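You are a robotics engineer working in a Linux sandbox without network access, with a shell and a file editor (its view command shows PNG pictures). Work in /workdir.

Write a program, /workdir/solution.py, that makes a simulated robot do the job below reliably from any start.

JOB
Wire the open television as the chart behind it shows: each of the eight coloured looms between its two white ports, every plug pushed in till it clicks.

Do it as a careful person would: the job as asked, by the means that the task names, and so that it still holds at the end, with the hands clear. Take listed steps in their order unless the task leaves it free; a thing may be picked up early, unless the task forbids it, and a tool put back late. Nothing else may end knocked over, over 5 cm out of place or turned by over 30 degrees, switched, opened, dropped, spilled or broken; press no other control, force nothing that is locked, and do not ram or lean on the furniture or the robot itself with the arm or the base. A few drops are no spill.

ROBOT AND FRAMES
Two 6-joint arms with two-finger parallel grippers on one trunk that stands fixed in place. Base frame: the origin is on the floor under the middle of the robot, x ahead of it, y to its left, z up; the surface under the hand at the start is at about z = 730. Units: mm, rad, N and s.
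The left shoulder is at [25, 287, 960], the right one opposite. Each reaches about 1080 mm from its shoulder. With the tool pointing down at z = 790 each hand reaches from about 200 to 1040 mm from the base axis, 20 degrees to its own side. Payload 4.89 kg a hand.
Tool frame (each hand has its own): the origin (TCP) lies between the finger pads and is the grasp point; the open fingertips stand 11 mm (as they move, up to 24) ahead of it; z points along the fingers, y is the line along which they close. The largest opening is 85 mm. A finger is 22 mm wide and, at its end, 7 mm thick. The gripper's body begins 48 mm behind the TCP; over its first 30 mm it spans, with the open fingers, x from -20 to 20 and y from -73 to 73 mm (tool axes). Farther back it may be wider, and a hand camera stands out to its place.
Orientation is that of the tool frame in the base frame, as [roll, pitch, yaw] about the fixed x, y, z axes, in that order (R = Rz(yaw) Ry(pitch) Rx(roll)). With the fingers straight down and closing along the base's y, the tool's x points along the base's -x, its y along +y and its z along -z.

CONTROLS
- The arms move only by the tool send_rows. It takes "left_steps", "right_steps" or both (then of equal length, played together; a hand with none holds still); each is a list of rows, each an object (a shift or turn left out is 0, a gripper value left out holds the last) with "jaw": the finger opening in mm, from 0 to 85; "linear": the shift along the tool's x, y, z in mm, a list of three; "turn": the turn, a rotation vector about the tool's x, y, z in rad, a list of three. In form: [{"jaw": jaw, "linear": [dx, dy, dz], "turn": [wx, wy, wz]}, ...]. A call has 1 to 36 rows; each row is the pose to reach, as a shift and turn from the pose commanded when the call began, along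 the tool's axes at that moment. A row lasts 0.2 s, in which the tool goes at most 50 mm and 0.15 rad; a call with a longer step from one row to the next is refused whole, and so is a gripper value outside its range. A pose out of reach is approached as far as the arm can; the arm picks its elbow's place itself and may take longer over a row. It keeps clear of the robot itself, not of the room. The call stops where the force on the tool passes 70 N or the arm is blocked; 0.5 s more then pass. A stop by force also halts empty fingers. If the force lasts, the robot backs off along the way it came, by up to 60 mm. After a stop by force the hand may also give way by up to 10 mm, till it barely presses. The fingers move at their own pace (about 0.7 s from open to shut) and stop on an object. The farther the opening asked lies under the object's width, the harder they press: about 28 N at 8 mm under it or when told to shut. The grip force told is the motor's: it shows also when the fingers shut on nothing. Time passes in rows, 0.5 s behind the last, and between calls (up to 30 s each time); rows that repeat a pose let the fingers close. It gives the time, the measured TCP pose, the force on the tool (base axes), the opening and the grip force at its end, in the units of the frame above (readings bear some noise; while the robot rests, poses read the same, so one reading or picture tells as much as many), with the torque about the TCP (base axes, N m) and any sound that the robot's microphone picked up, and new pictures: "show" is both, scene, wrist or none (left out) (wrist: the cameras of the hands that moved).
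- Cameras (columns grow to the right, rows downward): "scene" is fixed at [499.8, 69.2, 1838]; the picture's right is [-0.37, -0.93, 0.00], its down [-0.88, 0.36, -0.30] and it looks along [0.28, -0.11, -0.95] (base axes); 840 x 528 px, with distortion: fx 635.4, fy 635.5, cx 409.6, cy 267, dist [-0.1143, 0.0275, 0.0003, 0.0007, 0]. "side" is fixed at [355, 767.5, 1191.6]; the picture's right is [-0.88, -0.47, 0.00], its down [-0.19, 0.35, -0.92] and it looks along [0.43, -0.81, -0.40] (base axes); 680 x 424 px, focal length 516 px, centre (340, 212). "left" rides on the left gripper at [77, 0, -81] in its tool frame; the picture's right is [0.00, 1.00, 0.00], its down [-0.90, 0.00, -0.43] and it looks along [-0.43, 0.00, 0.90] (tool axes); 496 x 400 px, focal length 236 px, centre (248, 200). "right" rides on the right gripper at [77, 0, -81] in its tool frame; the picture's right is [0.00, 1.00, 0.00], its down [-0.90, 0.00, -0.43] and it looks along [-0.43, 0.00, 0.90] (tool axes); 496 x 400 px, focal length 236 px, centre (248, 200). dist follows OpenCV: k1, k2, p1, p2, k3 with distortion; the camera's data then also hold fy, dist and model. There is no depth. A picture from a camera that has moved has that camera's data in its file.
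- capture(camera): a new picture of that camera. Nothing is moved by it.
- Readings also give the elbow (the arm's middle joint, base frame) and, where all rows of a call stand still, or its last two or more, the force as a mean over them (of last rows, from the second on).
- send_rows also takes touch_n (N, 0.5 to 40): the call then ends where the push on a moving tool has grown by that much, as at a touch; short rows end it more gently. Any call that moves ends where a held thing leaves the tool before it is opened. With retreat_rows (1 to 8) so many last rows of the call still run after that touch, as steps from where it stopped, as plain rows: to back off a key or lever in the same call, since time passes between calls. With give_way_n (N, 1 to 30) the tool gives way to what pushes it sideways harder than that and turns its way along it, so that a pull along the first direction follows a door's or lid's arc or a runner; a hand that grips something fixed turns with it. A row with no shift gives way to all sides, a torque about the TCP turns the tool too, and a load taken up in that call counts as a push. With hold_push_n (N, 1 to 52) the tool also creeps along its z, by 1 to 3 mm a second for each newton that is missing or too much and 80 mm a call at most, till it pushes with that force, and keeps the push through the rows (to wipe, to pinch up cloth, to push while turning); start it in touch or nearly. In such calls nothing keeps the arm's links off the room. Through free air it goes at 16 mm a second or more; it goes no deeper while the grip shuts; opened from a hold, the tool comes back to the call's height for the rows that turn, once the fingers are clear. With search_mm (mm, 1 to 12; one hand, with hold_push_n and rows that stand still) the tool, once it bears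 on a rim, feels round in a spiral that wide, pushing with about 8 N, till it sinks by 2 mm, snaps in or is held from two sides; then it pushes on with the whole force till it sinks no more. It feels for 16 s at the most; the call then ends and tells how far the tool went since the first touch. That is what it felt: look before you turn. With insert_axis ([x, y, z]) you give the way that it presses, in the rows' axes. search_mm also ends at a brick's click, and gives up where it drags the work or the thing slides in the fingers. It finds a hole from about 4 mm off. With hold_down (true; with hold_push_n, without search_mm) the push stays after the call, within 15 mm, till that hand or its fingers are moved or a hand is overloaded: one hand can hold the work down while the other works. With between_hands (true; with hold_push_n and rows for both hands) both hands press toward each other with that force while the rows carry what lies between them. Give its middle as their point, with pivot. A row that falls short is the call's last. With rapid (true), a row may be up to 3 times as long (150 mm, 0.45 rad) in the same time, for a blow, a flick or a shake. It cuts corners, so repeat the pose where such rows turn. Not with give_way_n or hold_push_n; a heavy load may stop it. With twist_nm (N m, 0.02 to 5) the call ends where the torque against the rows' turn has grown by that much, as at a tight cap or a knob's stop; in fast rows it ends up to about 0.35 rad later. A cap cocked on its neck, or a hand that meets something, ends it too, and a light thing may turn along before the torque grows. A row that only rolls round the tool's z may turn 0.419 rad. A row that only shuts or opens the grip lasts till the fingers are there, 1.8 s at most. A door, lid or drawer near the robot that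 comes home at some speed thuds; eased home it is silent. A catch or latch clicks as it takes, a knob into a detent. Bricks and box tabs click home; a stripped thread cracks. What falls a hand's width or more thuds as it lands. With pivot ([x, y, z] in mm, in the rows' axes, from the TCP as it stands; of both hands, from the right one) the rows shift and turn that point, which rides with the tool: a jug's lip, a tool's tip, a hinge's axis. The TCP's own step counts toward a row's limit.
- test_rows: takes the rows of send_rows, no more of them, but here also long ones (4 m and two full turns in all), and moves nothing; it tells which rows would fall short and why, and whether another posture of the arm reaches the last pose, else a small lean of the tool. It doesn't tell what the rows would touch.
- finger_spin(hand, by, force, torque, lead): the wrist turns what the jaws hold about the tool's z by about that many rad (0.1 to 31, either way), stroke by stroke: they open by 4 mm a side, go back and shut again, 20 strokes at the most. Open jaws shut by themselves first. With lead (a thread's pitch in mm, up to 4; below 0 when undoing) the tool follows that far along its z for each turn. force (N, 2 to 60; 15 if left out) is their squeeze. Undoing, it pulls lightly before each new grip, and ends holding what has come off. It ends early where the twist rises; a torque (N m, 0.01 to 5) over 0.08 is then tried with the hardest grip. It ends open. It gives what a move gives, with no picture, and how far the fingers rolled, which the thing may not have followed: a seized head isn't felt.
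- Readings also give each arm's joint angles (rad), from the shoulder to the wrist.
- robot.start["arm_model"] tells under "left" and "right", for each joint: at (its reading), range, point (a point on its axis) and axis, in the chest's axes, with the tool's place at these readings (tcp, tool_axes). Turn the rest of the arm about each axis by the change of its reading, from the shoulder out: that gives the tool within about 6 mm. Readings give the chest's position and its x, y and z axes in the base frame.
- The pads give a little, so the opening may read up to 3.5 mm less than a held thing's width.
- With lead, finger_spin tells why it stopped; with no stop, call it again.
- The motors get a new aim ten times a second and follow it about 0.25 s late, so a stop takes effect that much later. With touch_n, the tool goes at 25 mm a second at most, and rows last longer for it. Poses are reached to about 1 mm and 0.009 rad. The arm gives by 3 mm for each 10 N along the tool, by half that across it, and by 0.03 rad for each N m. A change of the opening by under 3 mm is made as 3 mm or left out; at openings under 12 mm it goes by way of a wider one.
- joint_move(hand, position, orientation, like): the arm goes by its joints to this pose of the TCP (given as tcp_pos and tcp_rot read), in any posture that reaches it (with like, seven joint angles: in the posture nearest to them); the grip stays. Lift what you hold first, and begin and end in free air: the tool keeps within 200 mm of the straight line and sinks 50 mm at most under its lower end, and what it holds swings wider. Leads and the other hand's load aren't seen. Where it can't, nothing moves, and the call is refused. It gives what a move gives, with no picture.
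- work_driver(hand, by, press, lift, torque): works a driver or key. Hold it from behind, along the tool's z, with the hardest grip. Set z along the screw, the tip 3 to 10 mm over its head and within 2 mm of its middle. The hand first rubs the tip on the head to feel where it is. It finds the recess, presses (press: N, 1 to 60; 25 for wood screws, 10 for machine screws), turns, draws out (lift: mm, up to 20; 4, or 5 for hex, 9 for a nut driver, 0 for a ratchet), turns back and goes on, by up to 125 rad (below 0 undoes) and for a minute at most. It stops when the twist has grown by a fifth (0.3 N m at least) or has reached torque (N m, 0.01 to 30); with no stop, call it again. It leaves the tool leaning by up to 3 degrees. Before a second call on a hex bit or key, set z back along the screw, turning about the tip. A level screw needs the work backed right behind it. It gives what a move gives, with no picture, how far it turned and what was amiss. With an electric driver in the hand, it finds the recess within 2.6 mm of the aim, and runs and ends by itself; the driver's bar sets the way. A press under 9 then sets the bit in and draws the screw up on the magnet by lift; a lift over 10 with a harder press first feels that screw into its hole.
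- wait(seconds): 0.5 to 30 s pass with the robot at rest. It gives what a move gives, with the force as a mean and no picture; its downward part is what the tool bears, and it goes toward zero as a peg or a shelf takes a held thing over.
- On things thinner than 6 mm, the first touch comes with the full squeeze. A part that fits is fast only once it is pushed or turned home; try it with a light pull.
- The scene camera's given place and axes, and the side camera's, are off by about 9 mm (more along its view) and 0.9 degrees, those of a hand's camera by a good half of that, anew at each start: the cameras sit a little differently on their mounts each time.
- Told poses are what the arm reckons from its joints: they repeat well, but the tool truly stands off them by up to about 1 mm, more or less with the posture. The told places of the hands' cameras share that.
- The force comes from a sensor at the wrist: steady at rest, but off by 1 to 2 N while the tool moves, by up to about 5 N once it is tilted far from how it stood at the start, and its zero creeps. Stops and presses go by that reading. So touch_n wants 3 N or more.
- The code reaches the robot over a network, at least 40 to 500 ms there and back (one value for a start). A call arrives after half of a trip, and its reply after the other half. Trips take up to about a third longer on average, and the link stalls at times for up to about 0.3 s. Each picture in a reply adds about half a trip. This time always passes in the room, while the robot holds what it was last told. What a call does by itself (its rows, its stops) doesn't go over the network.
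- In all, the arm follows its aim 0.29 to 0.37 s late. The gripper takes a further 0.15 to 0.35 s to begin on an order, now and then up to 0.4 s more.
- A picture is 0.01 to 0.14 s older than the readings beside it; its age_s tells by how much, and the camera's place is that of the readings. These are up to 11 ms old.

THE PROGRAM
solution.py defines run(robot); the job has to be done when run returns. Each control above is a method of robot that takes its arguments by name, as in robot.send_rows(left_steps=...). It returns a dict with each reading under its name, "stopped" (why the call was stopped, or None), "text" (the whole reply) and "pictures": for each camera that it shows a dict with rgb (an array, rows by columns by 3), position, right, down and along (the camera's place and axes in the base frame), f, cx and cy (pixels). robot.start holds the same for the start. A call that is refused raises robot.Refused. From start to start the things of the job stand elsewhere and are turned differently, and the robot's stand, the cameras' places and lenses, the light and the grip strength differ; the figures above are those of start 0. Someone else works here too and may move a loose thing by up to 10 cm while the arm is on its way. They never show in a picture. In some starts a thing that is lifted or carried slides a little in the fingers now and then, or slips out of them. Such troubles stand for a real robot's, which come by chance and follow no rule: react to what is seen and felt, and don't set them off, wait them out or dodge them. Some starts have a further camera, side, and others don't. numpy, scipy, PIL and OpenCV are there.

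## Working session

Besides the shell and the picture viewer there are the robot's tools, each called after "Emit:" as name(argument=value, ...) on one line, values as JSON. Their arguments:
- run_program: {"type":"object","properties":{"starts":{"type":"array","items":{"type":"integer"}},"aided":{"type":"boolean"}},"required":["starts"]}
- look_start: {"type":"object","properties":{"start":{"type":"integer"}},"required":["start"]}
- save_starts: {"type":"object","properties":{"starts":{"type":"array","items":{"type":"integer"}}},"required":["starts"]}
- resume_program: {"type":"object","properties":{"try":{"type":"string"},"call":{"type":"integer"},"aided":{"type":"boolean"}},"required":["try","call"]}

Start 0 reads:
time: 0.0
left_tcp_pos: [538.9, 155.0, 1087.9]
left_tcp_rot: [-3.141, 0.0, 3.142]
left_contact_force: [0.0, 0.0, 0.0]
left_torque: [0.0, 0.0, 0.0]
left_gripper_width: 85.0
left_grip_force: 0.1
left_joint angles: [0.258, 0.099, 0.0, 1.607, 1.707, 1.571, 0.258]
left_elbow: [98.9, 402.0, 1383.0]
right_tcp_pos: [565.8, -309.5, 1005.7]
right_tcp_rot: [3.14, -0.002, 3.136]
right_contact_force: [0.0, 0.0, 0.0]
right_torque: [0.0, 0.0, 0.0]
right_gripper_width: 85.0
right_grip_force: 0.1
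right_joint angles: [-0.047, 0.077, 0.0, 1.848, 1.923, 1.569, -0.044]
right_elbow: [93.1, -414.9, 1383.9]
chest position: [-0.1, -0.2, 960.1]
chest axes: [[1.0, 0.0, 0.0], [0.0, 1.0, 0.0], [0.0, 0.0, 1.0]]
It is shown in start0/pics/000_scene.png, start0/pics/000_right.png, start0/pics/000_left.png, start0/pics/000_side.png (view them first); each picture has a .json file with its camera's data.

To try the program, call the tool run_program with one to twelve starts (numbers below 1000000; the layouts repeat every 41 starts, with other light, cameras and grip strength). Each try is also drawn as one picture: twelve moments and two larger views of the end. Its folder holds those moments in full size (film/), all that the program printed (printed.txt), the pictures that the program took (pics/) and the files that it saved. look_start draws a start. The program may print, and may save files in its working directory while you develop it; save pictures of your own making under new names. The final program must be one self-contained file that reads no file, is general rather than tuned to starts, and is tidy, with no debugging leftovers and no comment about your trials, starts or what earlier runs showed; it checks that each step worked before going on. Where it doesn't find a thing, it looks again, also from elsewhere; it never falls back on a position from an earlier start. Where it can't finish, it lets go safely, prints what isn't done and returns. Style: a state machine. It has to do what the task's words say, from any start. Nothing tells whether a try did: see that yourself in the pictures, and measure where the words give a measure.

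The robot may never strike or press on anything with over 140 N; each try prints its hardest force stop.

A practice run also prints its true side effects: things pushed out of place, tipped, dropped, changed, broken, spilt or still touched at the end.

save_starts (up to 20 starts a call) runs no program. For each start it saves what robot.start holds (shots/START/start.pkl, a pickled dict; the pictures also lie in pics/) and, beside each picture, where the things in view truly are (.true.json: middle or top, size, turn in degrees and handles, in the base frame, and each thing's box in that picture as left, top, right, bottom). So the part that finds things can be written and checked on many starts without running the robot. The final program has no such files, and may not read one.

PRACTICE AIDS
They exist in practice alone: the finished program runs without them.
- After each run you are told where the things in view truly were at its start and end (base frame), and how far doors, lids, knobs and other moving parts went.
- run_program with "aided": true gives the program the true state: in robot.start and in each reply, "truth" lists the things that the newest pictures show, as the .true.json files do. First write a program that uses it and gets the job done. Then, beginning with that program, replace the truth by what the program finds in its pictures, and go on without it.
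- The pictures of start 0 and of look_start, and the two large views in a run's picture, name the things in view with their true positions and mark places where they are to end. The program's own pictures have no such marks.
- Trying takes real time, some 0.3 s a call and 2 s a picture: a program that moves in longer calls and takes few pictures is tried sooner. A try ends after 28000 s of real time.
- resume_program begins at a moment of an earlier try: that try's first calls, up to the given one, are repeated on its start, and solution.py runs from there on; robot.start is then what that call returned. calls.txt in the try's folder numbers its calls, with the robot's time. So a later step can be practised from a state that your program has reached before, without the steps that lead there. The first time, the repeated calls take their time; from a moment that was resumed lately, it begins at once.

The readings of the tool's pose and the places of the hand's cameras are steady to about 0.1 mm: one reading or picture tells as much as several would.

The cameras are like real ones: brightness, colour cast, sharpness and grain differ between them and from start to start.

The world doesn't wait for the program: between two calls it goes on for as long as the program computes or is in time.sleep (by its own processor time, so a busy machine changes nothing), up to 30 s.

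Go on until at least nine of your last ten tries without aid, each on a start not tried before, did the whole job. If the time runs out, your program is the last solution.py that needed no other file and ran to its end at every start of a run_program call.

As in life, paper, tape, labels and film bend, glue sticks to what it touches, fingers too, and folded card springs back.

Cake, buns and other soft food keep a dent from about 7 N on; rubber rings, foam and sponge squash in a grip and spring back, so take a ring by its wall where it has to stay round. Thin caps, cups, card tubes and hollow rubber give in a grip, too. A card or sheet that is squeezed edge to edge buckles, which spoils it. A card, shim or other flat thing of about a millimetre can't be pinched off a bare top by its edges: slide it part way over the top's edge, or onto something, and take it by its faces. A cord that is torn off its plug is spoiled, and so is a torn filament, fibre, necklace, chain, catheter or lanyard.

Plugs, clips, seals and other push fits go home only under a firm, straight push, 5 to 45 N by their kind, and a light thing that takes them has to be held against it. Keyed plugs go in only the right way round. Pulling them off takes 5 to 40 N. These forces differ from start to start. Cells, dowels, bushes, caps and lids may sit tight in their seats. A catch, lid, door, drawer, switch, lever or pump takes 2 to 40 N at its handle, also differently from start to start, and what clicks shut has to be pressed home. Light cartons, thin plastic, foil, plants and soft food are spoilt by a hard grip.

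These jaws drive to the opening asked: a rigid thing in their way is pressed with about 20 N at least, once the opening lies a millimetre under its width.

```bash
cd /workdir; ls -laR . | head -50; cat start0/pics/*.json; nproc; free -g; python3 -V; pip list 2>/dev/null
```

```text
.:
total 16
drwxr-xr-x  4 agent agent 4096 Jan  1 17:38 .
drwxr-xr-x 22 root  root  4096 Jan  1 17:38 ..
drwxr-xr-x  2 agent agent 4096 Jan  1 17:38 pics
drwxr-xr-x  3 agent agent 4096 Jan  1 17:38 start0

./pics:
total 8
drwxr-xr-x 2 agent agent 4096 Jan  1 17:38 .
drwxr-xr-x 4 agent agent 4096 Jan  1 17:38 ..

./start0:
total 12
drwxr-xr-x 3 agent agent 4096 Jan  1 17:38 .
drwxr-xr-x 4 agent agent 4096 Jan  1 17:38 ..
drwxr-xr-x 2 agent agent 4096 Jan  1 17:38 pics

./start0/pics:
total 1632
drwxr-xr-x 2 agent agent   4096 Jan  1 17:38 .
drwxr-xr-x 3 agent agent   4096 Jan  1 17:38 ..
-rw-r--r-- 1 agent agent    193 Jan  1  1970 000_left.json
-rw-r--r-- 1 agent agent 277793 Jan  1  1970 000_left.png
-rw-r--r-- 1 agent agent    194 Jan  1  1970 000_right.json
-rw-r--r-- 1 agent agent 258993 Jan  1  1970 000_right.png
-rw-r--r-- 1 agent agent    273 Jan  1  1970 000_scene.json
-rw-r--r-- 1 agent agent 643976 Jan  1  1970 000_scene.png
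-rw-r--r-- 1 agent agent    196 Jan  1  1970 000_side.json
-rw-r--r-- 1 agent agent 455034 Jan  1  1970 000_side.png
{"position": [462.0, 154.7, 1169.9], "right": [-0.0013, 1.0, 0.0007], "down": [0.9027, 0.0009, 0.4303], "along": [0.4303, 0.0011, -0.9027], "f": 235.9, "cx": 248.0, "cy": 200.0, "age_s": 0.095}{"position": [488.9, -309.7, 1087.7], "right": [0.0035, 1.0, 0.0018], "down": [0.9033, -0.0039, 0.4289], "along": [0.4289, 0.0001, -0.9033], "f": 235.9, "cx": 248.0, "cy": 200.0, "age_s": 0.112}{"position": [499.8, 69.2, 1838.0], "right": [-0.374, -0.9274, 0.0], "down": [-0.8845, 0.3566, -0.3009], "along": [0.2791, -0.1125, -0.9537], "f": 635.4, "cx": 409.6, "cy": 267.0, "fy": 635.5, "dist": [-0.1143, 0.0275, 0.0003, 0.0007, 0], "model": "radial", "age_s": 0.101}{"position": [355.0, 767.5, 1191.6], "right": [-0.8843, -0.4669, 0.0], "down": [-0.1853, 0.351, -0.9179], "along": [0.4286, -0.8117, -0.3969], "f": 515.6, "cx": 340.0, "cy": 212.0, "age_s": 0.095}2
               total        used        free      shared  buff/cache   available
Mem:               3           0           3           0           0           3
Swap:              0           0           0
Python 3.13.15
```

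View /workdir/start0/pics/000_scene.png

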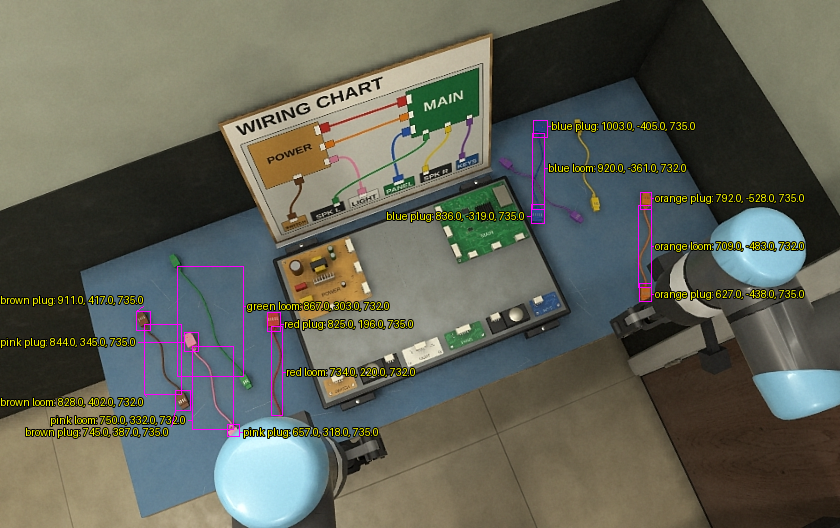

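View /workdir/start0/pics/000_right.png

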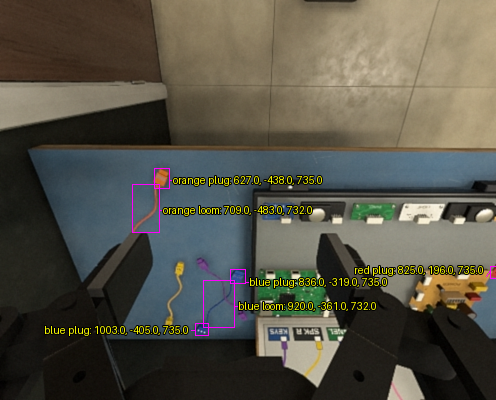

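View /workdir/start0/pics/000_left.png

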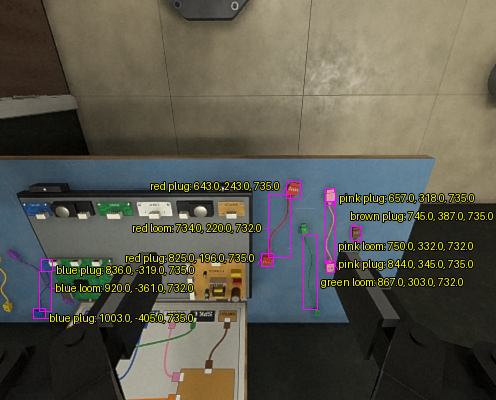

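View /workdir/start0/pics/000_side.png

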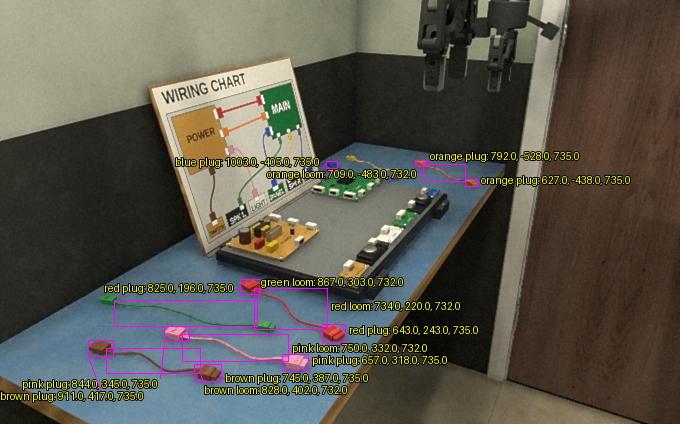

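Emit:
save_starts(starts=[0,1,2,3,4,5,6,7,8,9,10,11,12,13,14,15,16,17,18,19])

```text
shots/0: start.pkl, pics/000_scene.true.json, pics/000_right.true.json, pics/000_left.true.json, pics/000_side.true.json
shots/1: start.pkl, pics/000_scene.true.json, pics/000_right.true.json, pics/000_left.true.json, pics/000_side.true.json
shots/2: start.pkl, pics/000_scene.true.json, pics/000_right.true.json, pics/000_left.true.json, pics/000_side.true.json
shots/3: start.pkl, pics/000_scene.true.json, pics/000_right.true.json, pics/000_left.true.json, pics/000_side.true.json
shots/4: start.pkl, pics/000_scene.true.json, pics/000_right.true.json, pics/000_left.true.json, pics/000_side.true.json
shots/5: start.pkl, pics/000_scene.true.json, pics/000_right.true.json, pics/000_left.true.json, pics/000_side.true.json
shots/6: start.pkl, pics/000_scene.true.json, pics/000_right.true.json, pics/000_left.true.json, pics/000_side.true.json
shots/7: start.pkl, pics/000_scene.true.json, pics/000_right.true.json, pics/000_left.true.json, pics/000_side.true.json
shots/8: start.pkl, pics/000_scene.true.json, pics/000_right.true.json, pics/000_left.true.json, pics/000_side.true.json
shots/9: start.pkl, pics/000_scene.true.json, pics/000_right.true.json, pics/000_left.true.json, pics/000_side.true.json
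shots/10: start.pkl, pics/000_scene.true.json, pics/000_right.true.json, pics/000_left.true.json, pics/000_side.true.json
shots/11: start.pkl, pics/000_scene.true.json, pics/000_right.true.json, pics/000_left.true.json, pics/000_side.true.json
shots/12: start.pkl, pics/000_scene.true.json, pics/000_right.true.json, pics/000_left.true.json, pics/000_side.true.json
shots/13: start.pkl, pics/000_scene.true.json, pics/000_right.true.json, pics/000_left.true.json, pics/000_side.true.json
shots/14: start.pkl, pics/000_scene.true.json, pics/000_right.true.json, pics/000_left.true.json, pics/000_side.true.json
shots/15: start.pkl, pics/000_scene.true.json, pics/000_right.true.json, pics/000_left.true.json, pics/000_side.true.json
shots/16: start.pkl, pics/000_scene.true.json, pics/000_right.true.json, pics/000_left.true.json, pics/000_side.true.json
shots/17: start.pkl, pics/000_scene.true.json, pics/000_right.true.json, pics/000_left.true.json, pics/000_side.true.json
shots/18: start.pkl, pics/000_scene.true.json, pics/000_right.true.json, pics/000_left.true.json, pics/000_side.true.json
shots/19: start.pkl, pics/000_scene.true.json, pics/000_right.true.json, pics/000_left.true.json, pics/000_side.true.json
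```

```bash
cd /workdir; ls -R shots | head -40; python3 -c "import numpy, scipy, cv2, PIL; print(numpy.__version__, scipy.__version__, cv2.__version__, PIL.__version__)"; python3 -c "import matplotlib"; python3 -c "import torch"; python3 -c "import sklearn"; which gcc g++ cc
```

```text
shots:
0
1
10
11
12
13
14
15
16
17
18
19
2
3
4
5
6
7
8
9

shots/0:
pics
start.pkl

shots/0/pics:
000_left.json
000_left.png
000_left.true.json
000_right.json
000_right.png
000_right.true.json
000_scene.json
000_scene.png
000_scene.true.json
000_side.json
000_side.png
000_side.true.json

2.3.5 1.16.1 4.12.0 12.3.0Traceback (most recent call last):
  File "<string>", line 1, in <module>
    import matplotlib
ModuleNotFoundError: No module named 'matplotlib'
Traceback (most recent call last):
  File "<string>", line 1, in <module>
    import torch
ModuleNotFoundError: No module named 'torch'
Traceback (most recent call last):
  File "<string>", line 1, in <module>
    import sklearn
ModuleNotFoundError: No module named 'sklearn'
which: no gcc in (/usr/local/sbin:/usr/local/bin:/usr/sbin:/usr/bin:/sbin:/bin)
which: no g++ in (/usr/local/sbin:/usr/local/bin:/usr/sbin:/usr/bin:/sbin:/bin)
which: no cc in (/usr/local/sbin:/usr/local/bin:/usr/sbin:/usr/bin:/sbin:/bin)
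```

```bash
cd /workdir; cat shots/0/pics/000_scene.true.json; echo; python3 -c "
import pickle
d=pickle.load(open('shots/0/start.pkl','rb'))
for k,v in d.items():
    if k=='pictures':
        for c,p in v.items(): print(c,{a:(b if a!='rgb' else b.shape) for a,b in p.items()})
    else: print(k,':',v)
"
```

```text
{"time_s": 0.0, "things": [{"name": "red loom", "centre": [734.0, 220.0, 732.0], "corners": [[654.0, 240.0, 735.0], [654.0, 240.0, 735.0], [814.0, 199.0, 735.0], [814.0, 199.0, 735.0]], "top_z": 735.0, "box": [271, 326, 282, 415]}, {"name": "red plug", "centre": [643.0, 243.0, 735.0], "size": [22.0, 10.0, 25.0], "yaw": 75.0, "tilt": 90, "foot_top_z": [730.0, 740.0]}, {"name": "red plug", "centre": [825.0, 196.0, 735.0], "size": [22.0, 10.0, 25.0], "yaw": -105.0, "tilt": 90, "foot_top_z": [730.0, 740.0], "box": [267, 312, 280, 331]}, {"name": "orange loom", "centre": [709.0, -483.0, 732.0], "corners": [[637.0, -443.0, 735.0], [637.0, -443.0, 735.0], [782.0, -523.0, 735.0], [782.0, -523.0, 735.0]], "top_z": 735.0, "box": [638, 205, 651, 287]}, {"name": "orange plug", "centre": [627.0, -438.0, 735.0], "size": [17.0, 10.0, 25.0], "yaw": 61.0, "tilt": 90, "foot_top_z": [730.0, 740.0], "box": [639, 283, 651, 301]}, {"name": "orange plug", "centre": [792.0, -528.0, 735.0], "size": [17.0, 10.0, 25.0], "yaw": -119.0, "tilt": 90, "foot_top_z": [730.0, 740.0], "box": [640, 192, 651, 209]}, {"name": "pink loom", "centre": [750.0, 332.0, 732.0], "corners": [[832.0, 344.0, 735.0], [669.0, 320.0, 735.0], [669.0, 320.0, 735.0], [832.0, 344.0, 735.0]], "top_z": 735.0, "box": [192, 346, 233, 429]}, {"name": "pink plug", "centre": [657.0, 318.0, 735.0], "size": [17.0, 10.0, 25.0], "yaw": 98.0, "tilt": 90, "foot_top_z": [730.0, 740.0], "box": [227, 424, 239, 436]}, {"name": "pink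 plug", "centre": [844.0, 345.0, 735.0], "size": [17.0, 10.0, 25.0], "yaw": -82.0, "tilt": 90, "foot_top_z": [730.0, 740.0], "box": [184, 332, 198, 351]}, {"name": "brown loom", "centre": [828.0, 402.0, 732.0], "corners": [[900.0, 415.0, 735.0], [756.0, 389.0, 735.0], [756.0, 389.0, 735.0], [900.0, 415.0, 735.0]], "top_z": 735.0, "box": [144, 324, 181, 394]}, {"name": "brown plug", "centre": [745.0, 387.0, 735.0], "size": [17.0, 10.0, 25.0], "yaw": 100.0, "tilt": 90, "foot_top_z": [730.0, 740.0], "box": [175, 390, 190, 410]}, {"name": "brown plug", "centre": [911.0, 417.0, 735.0], "size": [17.0, 10.0, 25.0], "yaw": -80.0, "tilt": 90, "foot_top_z": [730.0, 740.0], "box": [136, 311, 150, 330]}, {"name": "blue loom", "centre": [920.0, -361.0, 732.0], "corners": [[846.0, -324.0, 735.0], [846.0, -324.0, 735.0], [993.0, -399.0, 735.0], [993.0, -399.0, 735.0]], "top_z": 735.0, "box": [532, 133, 544, 209]}, {"name": "blue plug", "centre": [836.0, -319.0, 735.0], "size": [22.0, 10.0, 25.0], "yaw": 65.0, "tilt": 90, "foot_top_z": [730.0, 740.0], "box": [531, 204, 544, 223]}, {"name": "blue plug", "centre": [1003.0, -405.0, 735.0], "size": [22.0, 10.0, 25.0], "yaw": -118.0, "tilt": 90, "foot_top_z": [730.0, 740.0], "box": [533, 120, 547, 137]}, {"name": "green loom", "centre": [867.0, 303.0, 732.0], "corners": [[985.0, 330.0, 735.0], [749.0, 276.0, 735.0], [749.0, 276.0, 735.0], [985.0, 330.0, 735.0]], "top_z": 735.0, "box": [177, 266, 243, 376]}]}
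stopped : None
text : time: 0.0
left_tcp_pos: [538.9, 155.0, 1087.9]
left_tcp_rot: [-3.141, 0.0, 3.142]
left_contact_force: [0.0, 0.0, 0.0]
left_torque: [0.0, 0.0, 0.0]
left_gripper_width: 85.0
left_grip_force: 0.1
left_joint angles: [0.258, 0.099, 0.0, 1.607, 1.707, 1.571, 0.258]
left_elbow: [98.9, 402.0, 1383.0]
right_tcp_pos: [565.8, -309.5, 1005.7]
right_tcp_rot: [3.14, -0.002, 3.136]
right_contact_force: [0.0, 0.0, 0.0]
right_torque: [0.0, 0.0, 0.0]
right_gripper_width: 85.0
right_grip_force: 0.1
right_joint angles: [-0.047, 0.077, 0.0, 1.848, 1.923, 1.569, -0.044]
right_elbow: [93.1, -414.9, 1383.9]
chest position: [-0.1, -0.2, 960.1]
chest axes: [[1.0, 0.0, 0.0], [0.0, 1.0, 0.0], [0.0, 0.0, 1.0]]
time : 0.0
left_tcp_pos : [538.9, 155.0, 1087.9]
left_tcp_rot : [-3.141, 0.0, 3.142]
left_contact_force : [0.0, 0.0, 0.0]
left_torque : [0.0, 0.0, 0.0]
left_gripper_width : 85.0
left_grip_force : 0.1
left_joint angles : [0.258, 0.099, 0.0, 1.607, 1.707, 1.571, 0.258]
left_elbow : [98.9, 402.0, 1383.0]
right_tcp_pos : [565.8, -309.5, 1005.7]
right_tcp_rot : [3.14, -0.002, 3.136]
right_contact_force : [0.0, 0.0, 0.0]
right_torque : [0.0, 0.0, 0.0]
right_gripper_width : 85.0
right_grip_force : 0.1
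right_joint angles : [-0.047, 0.077, 0.0, 1.848, 1.923, 1.569, -0.044]
right_elbow : [93.1, -414.9, 1383.9]
chest position : [-0.1, -0.2, 960.1]
chest axes : [[1.0, 0.0, 0.0], [0.0, 1.0, 0.0], [0.0, 0.0, 1.0]]
scene {'position': array([ 499.8,   69.2, 1838. ]), 'right': array([-0.374 , -0.9274,  0.    ]), 'down': array([-0.8845,  0.3566, -0.3009]), 'along': array([ 0.2791, -0.1125, -0.9537]), 'f': 635.4, 'cx': 409.6, 'cy': 267.0, 'fy': 635.5, 'dist': array([-0.1143,  0.0275,  0.0003,  0.0007,  0.    ]), 'model': 'radial', 'age_s': 0.101, 'rgb': (528, 840, 3)}
right {'position': array([ 488.9, -309.7, 1087.7]), 'right': array([0.0035, 1.    , 0.0018]), 'down': array([ 0.9033, -0.0039,  0.4289]), 'along': array([ 4.289e-01,  1.000e-04, -9.033e-01]), 'f': 235.9, 'cx': 248.0, 'cy': 200.0, 'age_s': 0.112, 'rgb': (400, 496, 3)}
left {'position': array([ 462. ,  154.7, 1169.9]), 'right': array([-1.3e-03,  1.0e+00,  7.0e-04]), 'down': array([9.027e-01, 9.000e-04, 4.303e-01]), 'along': array([ 0.4303,  0.0011, -0.9027]), 'f': 235.9, 'cx': 248.0, 'cy': 200.0, 'age_s': 0.095, 'rgb': (400, 496, 3)}
side {'position': array([ 355. ,  767.5, 1191.6]), 'right': array([-0.8843, -0.4669,  0.    ]), 'down': array([-0.1853,  0.351 , -0.9179]), 'along': array([ 0.4286, -0.8117, -0.3969]), 'f': 515.6, 'cx': 340.0, 'cy': 212.0, 'age_s': 0.095, 'rgb': (424, 680, 3)}
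arm_model : {'left': {'at': [0.25831, 0.09913, 0.0, 1.6071, 1.70676, 1.57132, 0.25866], 'range': [[-2.96706, 2.96706], [-1.65806, 1.95477], [0.0, 0.0], [0.03491, 2.86234], [-1.15192, 4.76475], [-2.96706, 2.96706], [-3.05433, 3.05433]], 'point': [[60.0, 420.0, 0.0], [24.8, 286.6, 0.0], [24.8, 286.6, 0.0], [98.9, 402.5, 422.9], [474.4, 303.3, 370.0], [442.0, 180.5, 370.0], [538.7, 155.0, 270.0]], 'axis': [[0.0, 0.0, -1.0], [0.2554, 0.9668, 0.0], [0.0, 0.0, 0.0], [0.2554, 0.9668, 0.0], [-0.2554, -0.9668, 0.0], [0.9668, -0.2554, 0.0004], [-0.0005, -0.0005, 1.0]], 'slides': [False, False, False, False, False, False, False], 'tcp': [538.8, 155.1, 127.9], 'tool_axes': [[-1.0, -0.0003, -0.0005], [-0.0003, 1.0, 0.0005], [0.0005, 0.0005, -1.0]]}, 'right': {'at': [-0.04747, 0.07662, 0.0, 1.8483, 1.92388, 1.56957, -0.04311], 'range': [[-2.96706, 2.96706], [-1.65806, 1.95477], [0.0, 0.0], [0.03491, 2.86234], [-1.15192, 4.76475], [-2.96706, 2.96706], [-3.05433, 3.05433]], 'point': [[60.0, -420.0, 0.0], [66.6, -282.2, 0.0], [66.6, -282.2, 0.0], [92.9, -414.6, 423.8], [460.1, -432.0, 287.8], [466.1, -305.2, 287.8], [565.9, -309.8, 187.7]], 'axis': [[0.0, 0.0, 1.0], [0.0475, 0.9989, 0.0], [0.0, 0.0, 0.0], [0.0475, 0.9989, 0.0], [-0.0475, -0.9989, 0.0], [-0.9989, 0.0475, 0.0011], [-0.0011, 0.0013, -1.0]], 'slides': [False, False, False, False, False, False, False], 'tcp': [565.8, -309.6, 45.7], 'tool_axes': [[-1.0, 0.0044, 0.0011], [0.0044, 1.0, 0.0013], [-0.0011, 0.0013, -1.0]]}}
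```

Emit:
save_starts(starts=[20,21,22,23,24,25,26,27,28,29,30,31,32,33,34,35,36,37,38,39])

```text
shots/20: start.pkl, pics/000_scene.true.json, pics/000_right.true.json, pics/000_left.true.json, pics/000_side.true.json
shots/21: start.pkl, pics/000_scene.true.json, pics/000_right.true.json, pics/000_left.true.json, pics/000_side.true.json
shots/22: start.pkl, pics/000_scene.true.json, pics/000_right.true.json, pics/000_left.true.json, pics/000_side.true.json
shots/23: start.pkl, pics/000_scene.true.json, pics/000_right.true.json, pics/000_left.true.json, pics/000_side.true.json
shots/24: start.pkl, pics/000_scene.true.json, pics/000_right.true.json, pics/000_left.true.json, pics/000_side.true.json
shots/25: start.pkl, pics/000_scene.true.json, pics/000_right.true.json, pics/000_left.true.json, pics/000_side.true.json
shots/26: start.pkl, pics/000_scene.true.json, pics/000_right.true.json, pics/000_left.true.json, pics/000_side.true.json
shots/27: start.pkl, pics/000_scene.true.json, pics/000_right.true.json, pics/000_left.true.json, pics/000_side.true.json
shots/28: start.pkl, pics/000_scene.true.json, pics/000_right.true.json, pics/000_left.true.json, pics/000_side.true.json
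shots/29: start.pkl, pics/000_scene.true.json, pics/000_right.true.json, pics/000_left.true.json, pics/000_side.true.json
shots/30: start.pkl, pics/000_scene.true.json, pics/000_right.true.json, pics/000_left.true.json, pics/000_side.true.json
shots/31: start.pkl, pics/000_scene.true.json, pics/000_right.true.json, pics/000_left.true.json, pics/000_side.true.json
shots/32: start.pkl, pics/000_scene.true.json, pics/000_right.true.json, pics/000_left.true.json, pics/000_side.true.json
shots/33: start.pkl, pics/000_scene.true.json, pics/000_right.true.json, pics/000_left.true.json, pics/000_side.true.json
shots/34: start.pkl, pics/000_scene.true.json, pics/000_right.true.json, pics/000_left.true.json, pics/000_side.true.json
shots/35: start.pkl, pics/000_scene.true.json, pics/000_right.true.json, pics/000_left.true.json, pics/000_side.true.json
shots/36: start.pkl, pics/000_scene.true.json, pics/000_right.true.json, pics/000_left.true.json, pics/000_side.true.json
shots/37: start.pkl, pics/000_scene.true.json, pics/000_right.true.json, pics/000_left.true.json, pics/000_side.true.json
shots/38: start.pkl, pics/000_scene.true.json, pics/000_right.true.json, pics/000_left.true.json, pics/000_side.true.json
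shots/39: start.pkl, pics/000_scene.true.json, pics/000_right.true.json, pics/000_left.true.json, pics/000_side.true.json
```

```bash
cd /workdir; mkdir -p dev v; cat > dev/u.py <<'E'
import pickle, json, numpy as np, cv2
from PIL import Image
def load(s): return pickle.load(open(f'/workdir/shots/{s}/start.pkl','rb'))
def save(name,img): Image.fromarray(np.clip(img,0,255).astype(np.uint8)).save(f'/workdir/v/{name}.png')
def up(img,k,it=cv2.INTER_CUBIC): return cv2.resize(img,None,fx=k,fy=k,interpolation=it)
def grid(ims,n):
    h=max(i.shape[0] for i in ims); w=max(i.shape[1] for i in ims)
    rows=(len(ims)+n-1)//n
    out=np.zeros((rows*h,n*w,3),np.uint8)
    for k,i in enumerate(ims):
        if i.ndim==2: i=np.dstack([i]*3)
        out[k//n*h:k//n*h+i.shape[0],k%n*w:k%n*w+i.shape[1]]=np.clip(i,0,255)
    return out
def label(img,t,p=(4,16),c=(255,255,0),s=0.55):
    img=np.ascontiguousarray(np.clip(img,0,255).astype(np.uint8)); cv2.putText(img,str(t),p,0,s,(0,0,0),3); cv2.putText(img,str(t),p,0,s,c,1); return img
E
cd dev; python3 -c "
from u import *
d=load(0)
save('a',up(d['pictures']['scene']['rgb'][20:430,200:600],3))
save('b',grid([label(load(s)['pictures']['scene']['rgb'],s) for s in range(1,7)],2))
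for s in range(40): print(s,list(load(s)['pictures']),load(s)['left_tcp_pos'],load(s)['right_tcp_pos'],load(s)['chest position'])
"
```

```text
0 ['scene', 'right', 'left', 'side'] [538.9, 155.0, 1087.9] [565.8, -309.5, 1005.7] [-0.1, -0.2, 960.1]
1 ['scene', 'right', 'left', 'side'] [603.9, 193.4, 1028.6] [585.3, -204.1, 1041.6] [-0.1, 0.1, 960.1]
2 ['scene', 'right', 'left', 'side'] [681.0, 223.9, 1031.3] [654.4, -235.7, 1070.6] [-0.3, -0.1, 960.0]
3 ['scene', 'right', 'left', 'side'] [670.8, 321.1, 1046.4] [670.0, -311.0, 1014.8] [-0.0, 0.0, 960.1]
4 ['scene', 'right', 'left', 'side'] [561.1, 274.8, 1015.0] [504.2, -245.4, 1069.7] [0.1, -0.1, 960.0]
5 ['scene', 'right', 'left', 'side'] [690.4, 192.6, 1000.3] [605.1, -382.0, 1087.8] [-0.1, -0.1, 960.0]
6 ['scene', 'right', 'left', 'side'] [556.4, 230.0, 1072.3] [542.7, -304.7, 1064.9] [-0.0, 0.1, 960.0]
7 ['scene', 'right', 'left', 'side'] [525.1, 195.5, 998.0] [691.2, -305.9, 1001.0] [-0.2, -0.1, 960.0]
8 ['scene', 'right', 'left', 'side'] [575.0, 179.7, 1017.6] [627.5, -337.4, 1075.2] [0.1, 0.0, 960.1]
9 ['scene', 'right', 'left', 'side'] [614.9, 196.7, 991.0] [661.9, -296.5, 1010.1] [0.0, -0.1, 960.0]
10 ['scene', 'right', 'left', 'side'] [654.5, 314.1, 1084.6] [610.5, -303.7, 1050.8] [-0.2, -0.1, 960.2]
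11 ['scene', 'right', 'left', 'side'] [551.2, 101.1, 1054.8] [528.2, -384.0, 1009.2] [-0.3, 0.1, 960.0]
12 ['scene', 'right', 'left', 'side'] [552.4, 92.5, 1013.7] [562.9, -355.9, 1043.0] [0.1, 0.0, 960.0]
13 ['scene', 'right', 'left', 'side'] [539.8, 149.7, 1072.1] [676.5, -312.6, 1016.5] [-0.1, 0.1, 960.0]
14 ['scene', 'right', 'left', 'side'] [546.6, 124.7, 1047.4] [628.3, -295.2, 1068.9] [-0.1, 0.1, 960.0]
15 ['scene', 'right', 'left', 'side'] [617.3, 190.9, 1100.8] [577.0, -264.0, 998.2] [0.0, 0.2, 960.3]
16 ['scene', 'right', 'left', 'side'] [675.0, 373.9, 1025.1] [645.5, -235.7, 1042.2] [0.0, 0.0, 960.1]
17 ['scene', 'right', 'left', 'side'] [596.2, 256.0, 994.1] [489.5, -272.6, 1067.8] [0.0, 0.1, 959.9]
18 ['scene', 'right', 'left', 'side'] [542.0, 143.2, 1084.3] [655.2, -289.4, 1096.4] [0.1, 0.0, 960.1]
19 ['scene', 'right', 'left', 'side'] [505.2, 241.6, 1099.5] [525.4, -196.7, 1024.2] [0.1, -0.0, 959.8]
20 ['scene', 'right', 'left', 'side'] [589.2, 203.1, 1072.8] [574.3, -270.4, 1073.4] [-0.0, 0.1, 959.9]
21 ['scene', 'right', 'left', 'side'] [581.4, 294.2, 1001.9] [670.6, -302.3, 1003.1] [-0.1, 0.0, 960.0]
22 ['scene', 'right', 'left', 'side'] [527.6, 188.5, 1058.3] [290.0, -532.2, 1010.9] [0.0, 0.1, 960.2]
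23 ['scene', 'right', 'left', 'side'] [551.5, 97.0, 1096.6] [671.0, -446.6, 1084.3] [0.1, 0.1, 960.1]
24 ['scene', 'right', 'left', 'side'] [667.9, 337.6, 1050.5] [580.5, -262.7, 1008.2] [0.1, -0.0, 960.0]
25 ['scene', 'right', 'left', 'side'] [519.6, 210.1, 1097.9] [526.2, -192.2, 1023.6] [-0.2, 0.1, 959.9]
26 ['scene', 'right', 'left', 'side'] [391.4, 603.8, 1013.6] [582.2, -228.3, 1026.8] [0.1, 0.1, 960.0]
27 ['scene', 'right', 'left', 'side'] [536.6, 163.1, 1088.5] [538.1, -314.7, 1096.9] [-0.1, -0.1, 960.1]
28 ['scene', 'right', 'left', 'side'] [597.8, 216.4, 1063.9] [597.3, -367.5, 1020.7] [-0.1, -0.1, 960.1]
29 ['scene', 'right', 'left', 'side'] [558.8, 41.6, 1063.5] [599.2, -503.1, 1016.0] [0.1, -0.0, 959.9]
30 ['scene', 'right', 'left', 'side'] [544.7, 132.8, 1023.1] [645.3, -334.4, 1091.6] [-0.0, -0.1, 960.0]
31 ['scene', 'right', 'left', 'side'] [659.8, 215.0, 1024.5] [655.5, -248.2, 1040.9] [0.1, -0.0, 960.0]
32 ['scene', 'right', 'left', 'side'] [624.5, 297.5, 1047.2] [657.2, -292.1, 1071.1] [0.0, -0.0, 960.0]
33 ['scene', 'right', 'left', 'side'] [526.8, 192.2, 1048.3] [565.5, -230.2, 1089.5] [0.0, -0.1, 959.9]
34 ['scene', 'right', 'left', 'side'] [662.9, 194.7, 993.4] [612.0, -298.1, 1072.4] [-0.1, 0.1, 960.0]
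35 ['scene', 'right', 'left', 'side'] [514.2, 220.8, 1038.9] [528.7, -186.9, 1018.6] [0.0, 0.2, 960.0]
36 ['scene', 'right', 'left', 'side'] [542.8, 245.2, 1002.5] [694.6, -372.6, 1037.2] [-0.1, 0.1, 960.1]
37 ['scene', 'right', 'left', 'side'] [534.3, 167.9, 1098.2] [697.1, -382.7, 998.1] [0.1, -0.0, 960.0]
38 ['scene', 'right', 'left', 'side'] [653.9, 245.2, 1046.4] [526.3, -192.8, 1079.3] [-0.0, -0.0, 960.0]
39 ['scene', 'right', 'left', 'side'] [648.9, 286.6, 1020.5] [502.8, -247.4, 1049.9] [0.0, 0.2, 960.1]
```

View /workdir/v/a.png

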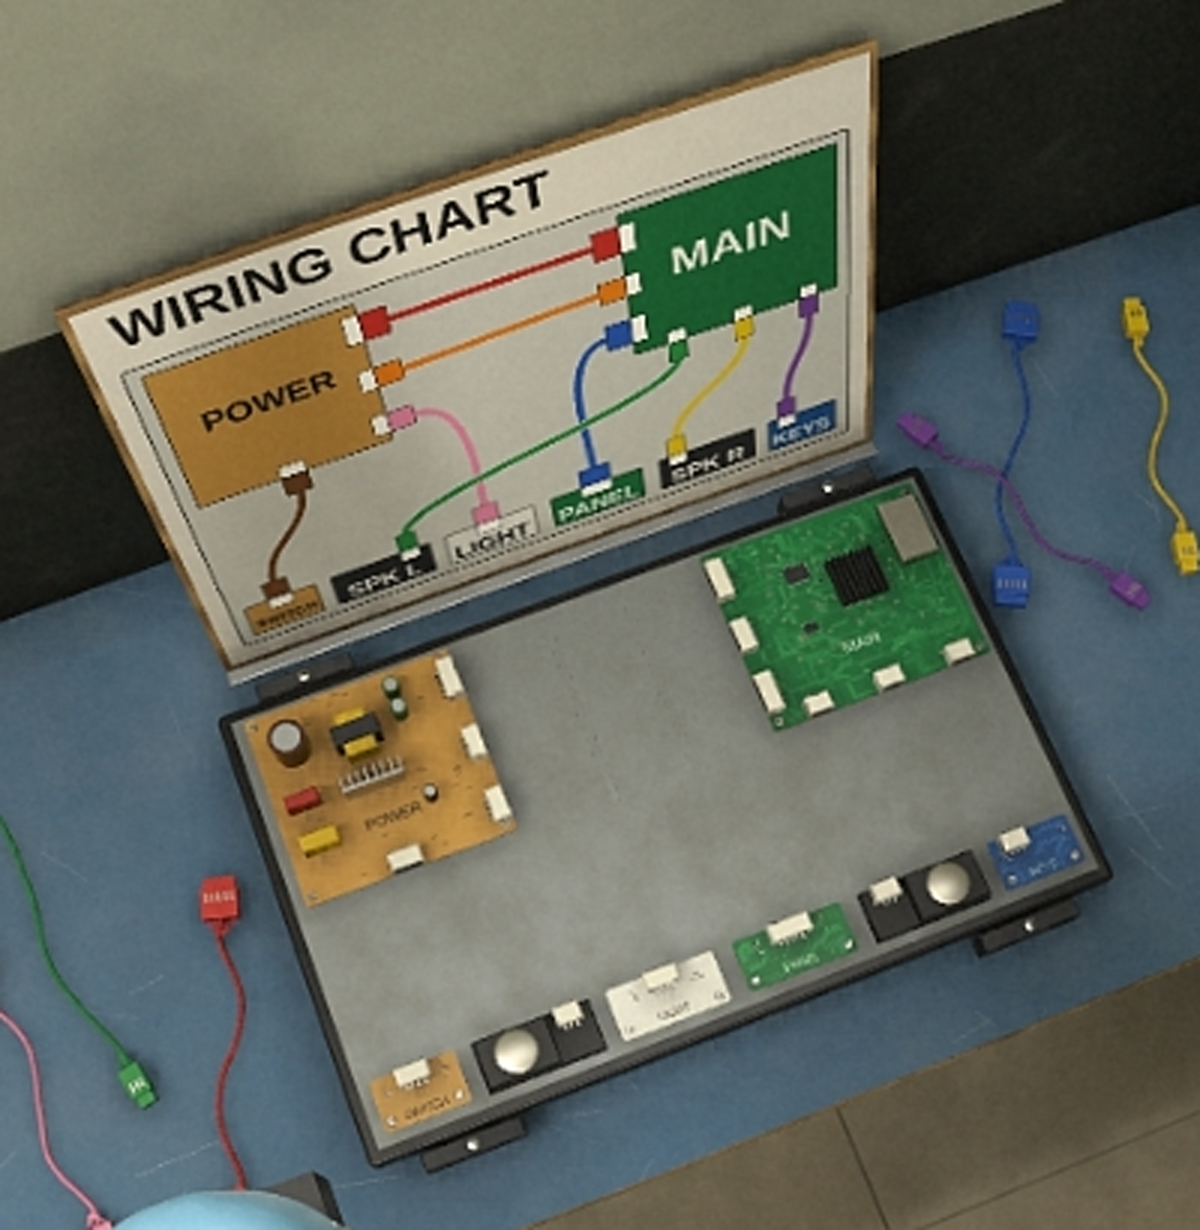

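View /workdir/v/b.png

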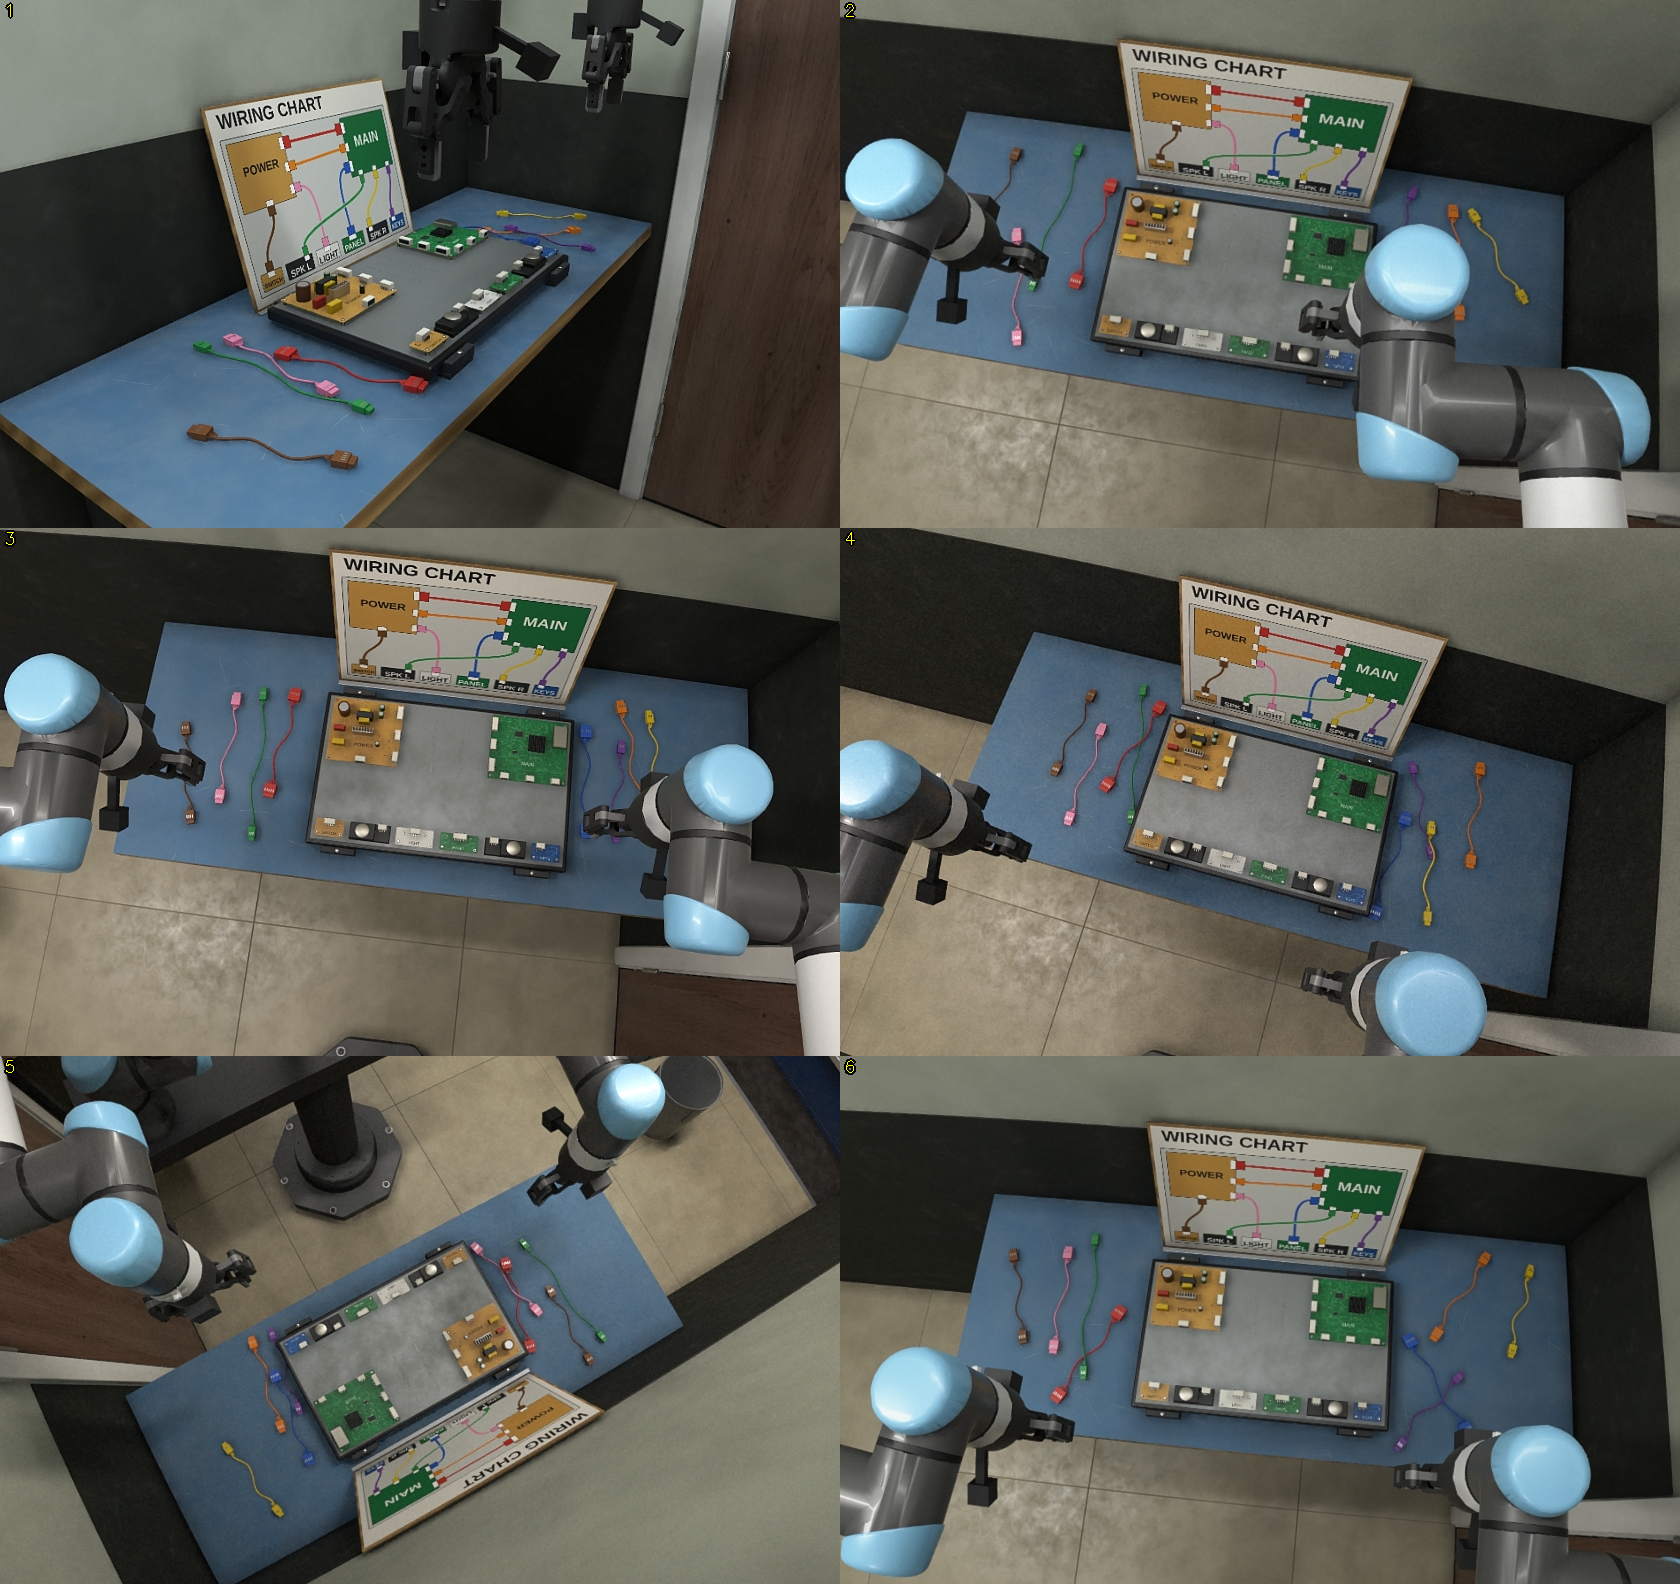

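```bash
cd /workdir/dev; python3 -c "
from u import *
for k,r in enumerate([range(7,19),range(19,31),range(31,40)]):
    save('b%d'%k,grid([label(up(load(s)['pictures']['scene']['rgb'],0.78,cv2.INTER_AREA),s) for s in r],3))
import collections
names=collections.Counter()
for s in range(40):
    for c in ['scene','side','left','right']:
        for t in json.load(open(f'../shots/{s}/pics/000_{c}.true.json'))['things']:
            names[t['name'],str(t.get('size'))]+=1
for k,v in sorted(names.items()): print(k,v)
"
```

```text
('blue loom', 'None') 160
('blue plug', '[22.0, 10.0, 25.0]') 320
('brown loom', 'None') 160
('brown plug', '[17.0, 10.0, 25.0]') 320
('green loom', 'None') 160
('orange loom', 'None') 160
('orange plug', '[17.0, 10.0, 25.0]') 320
('pink loom', 'None') 160
('pink plug', '[17.0, 10.0, 25.0]') 320
('red loom', 'None') 160
('red plug', '[22.0, 10.0, 25.0]') 320
```

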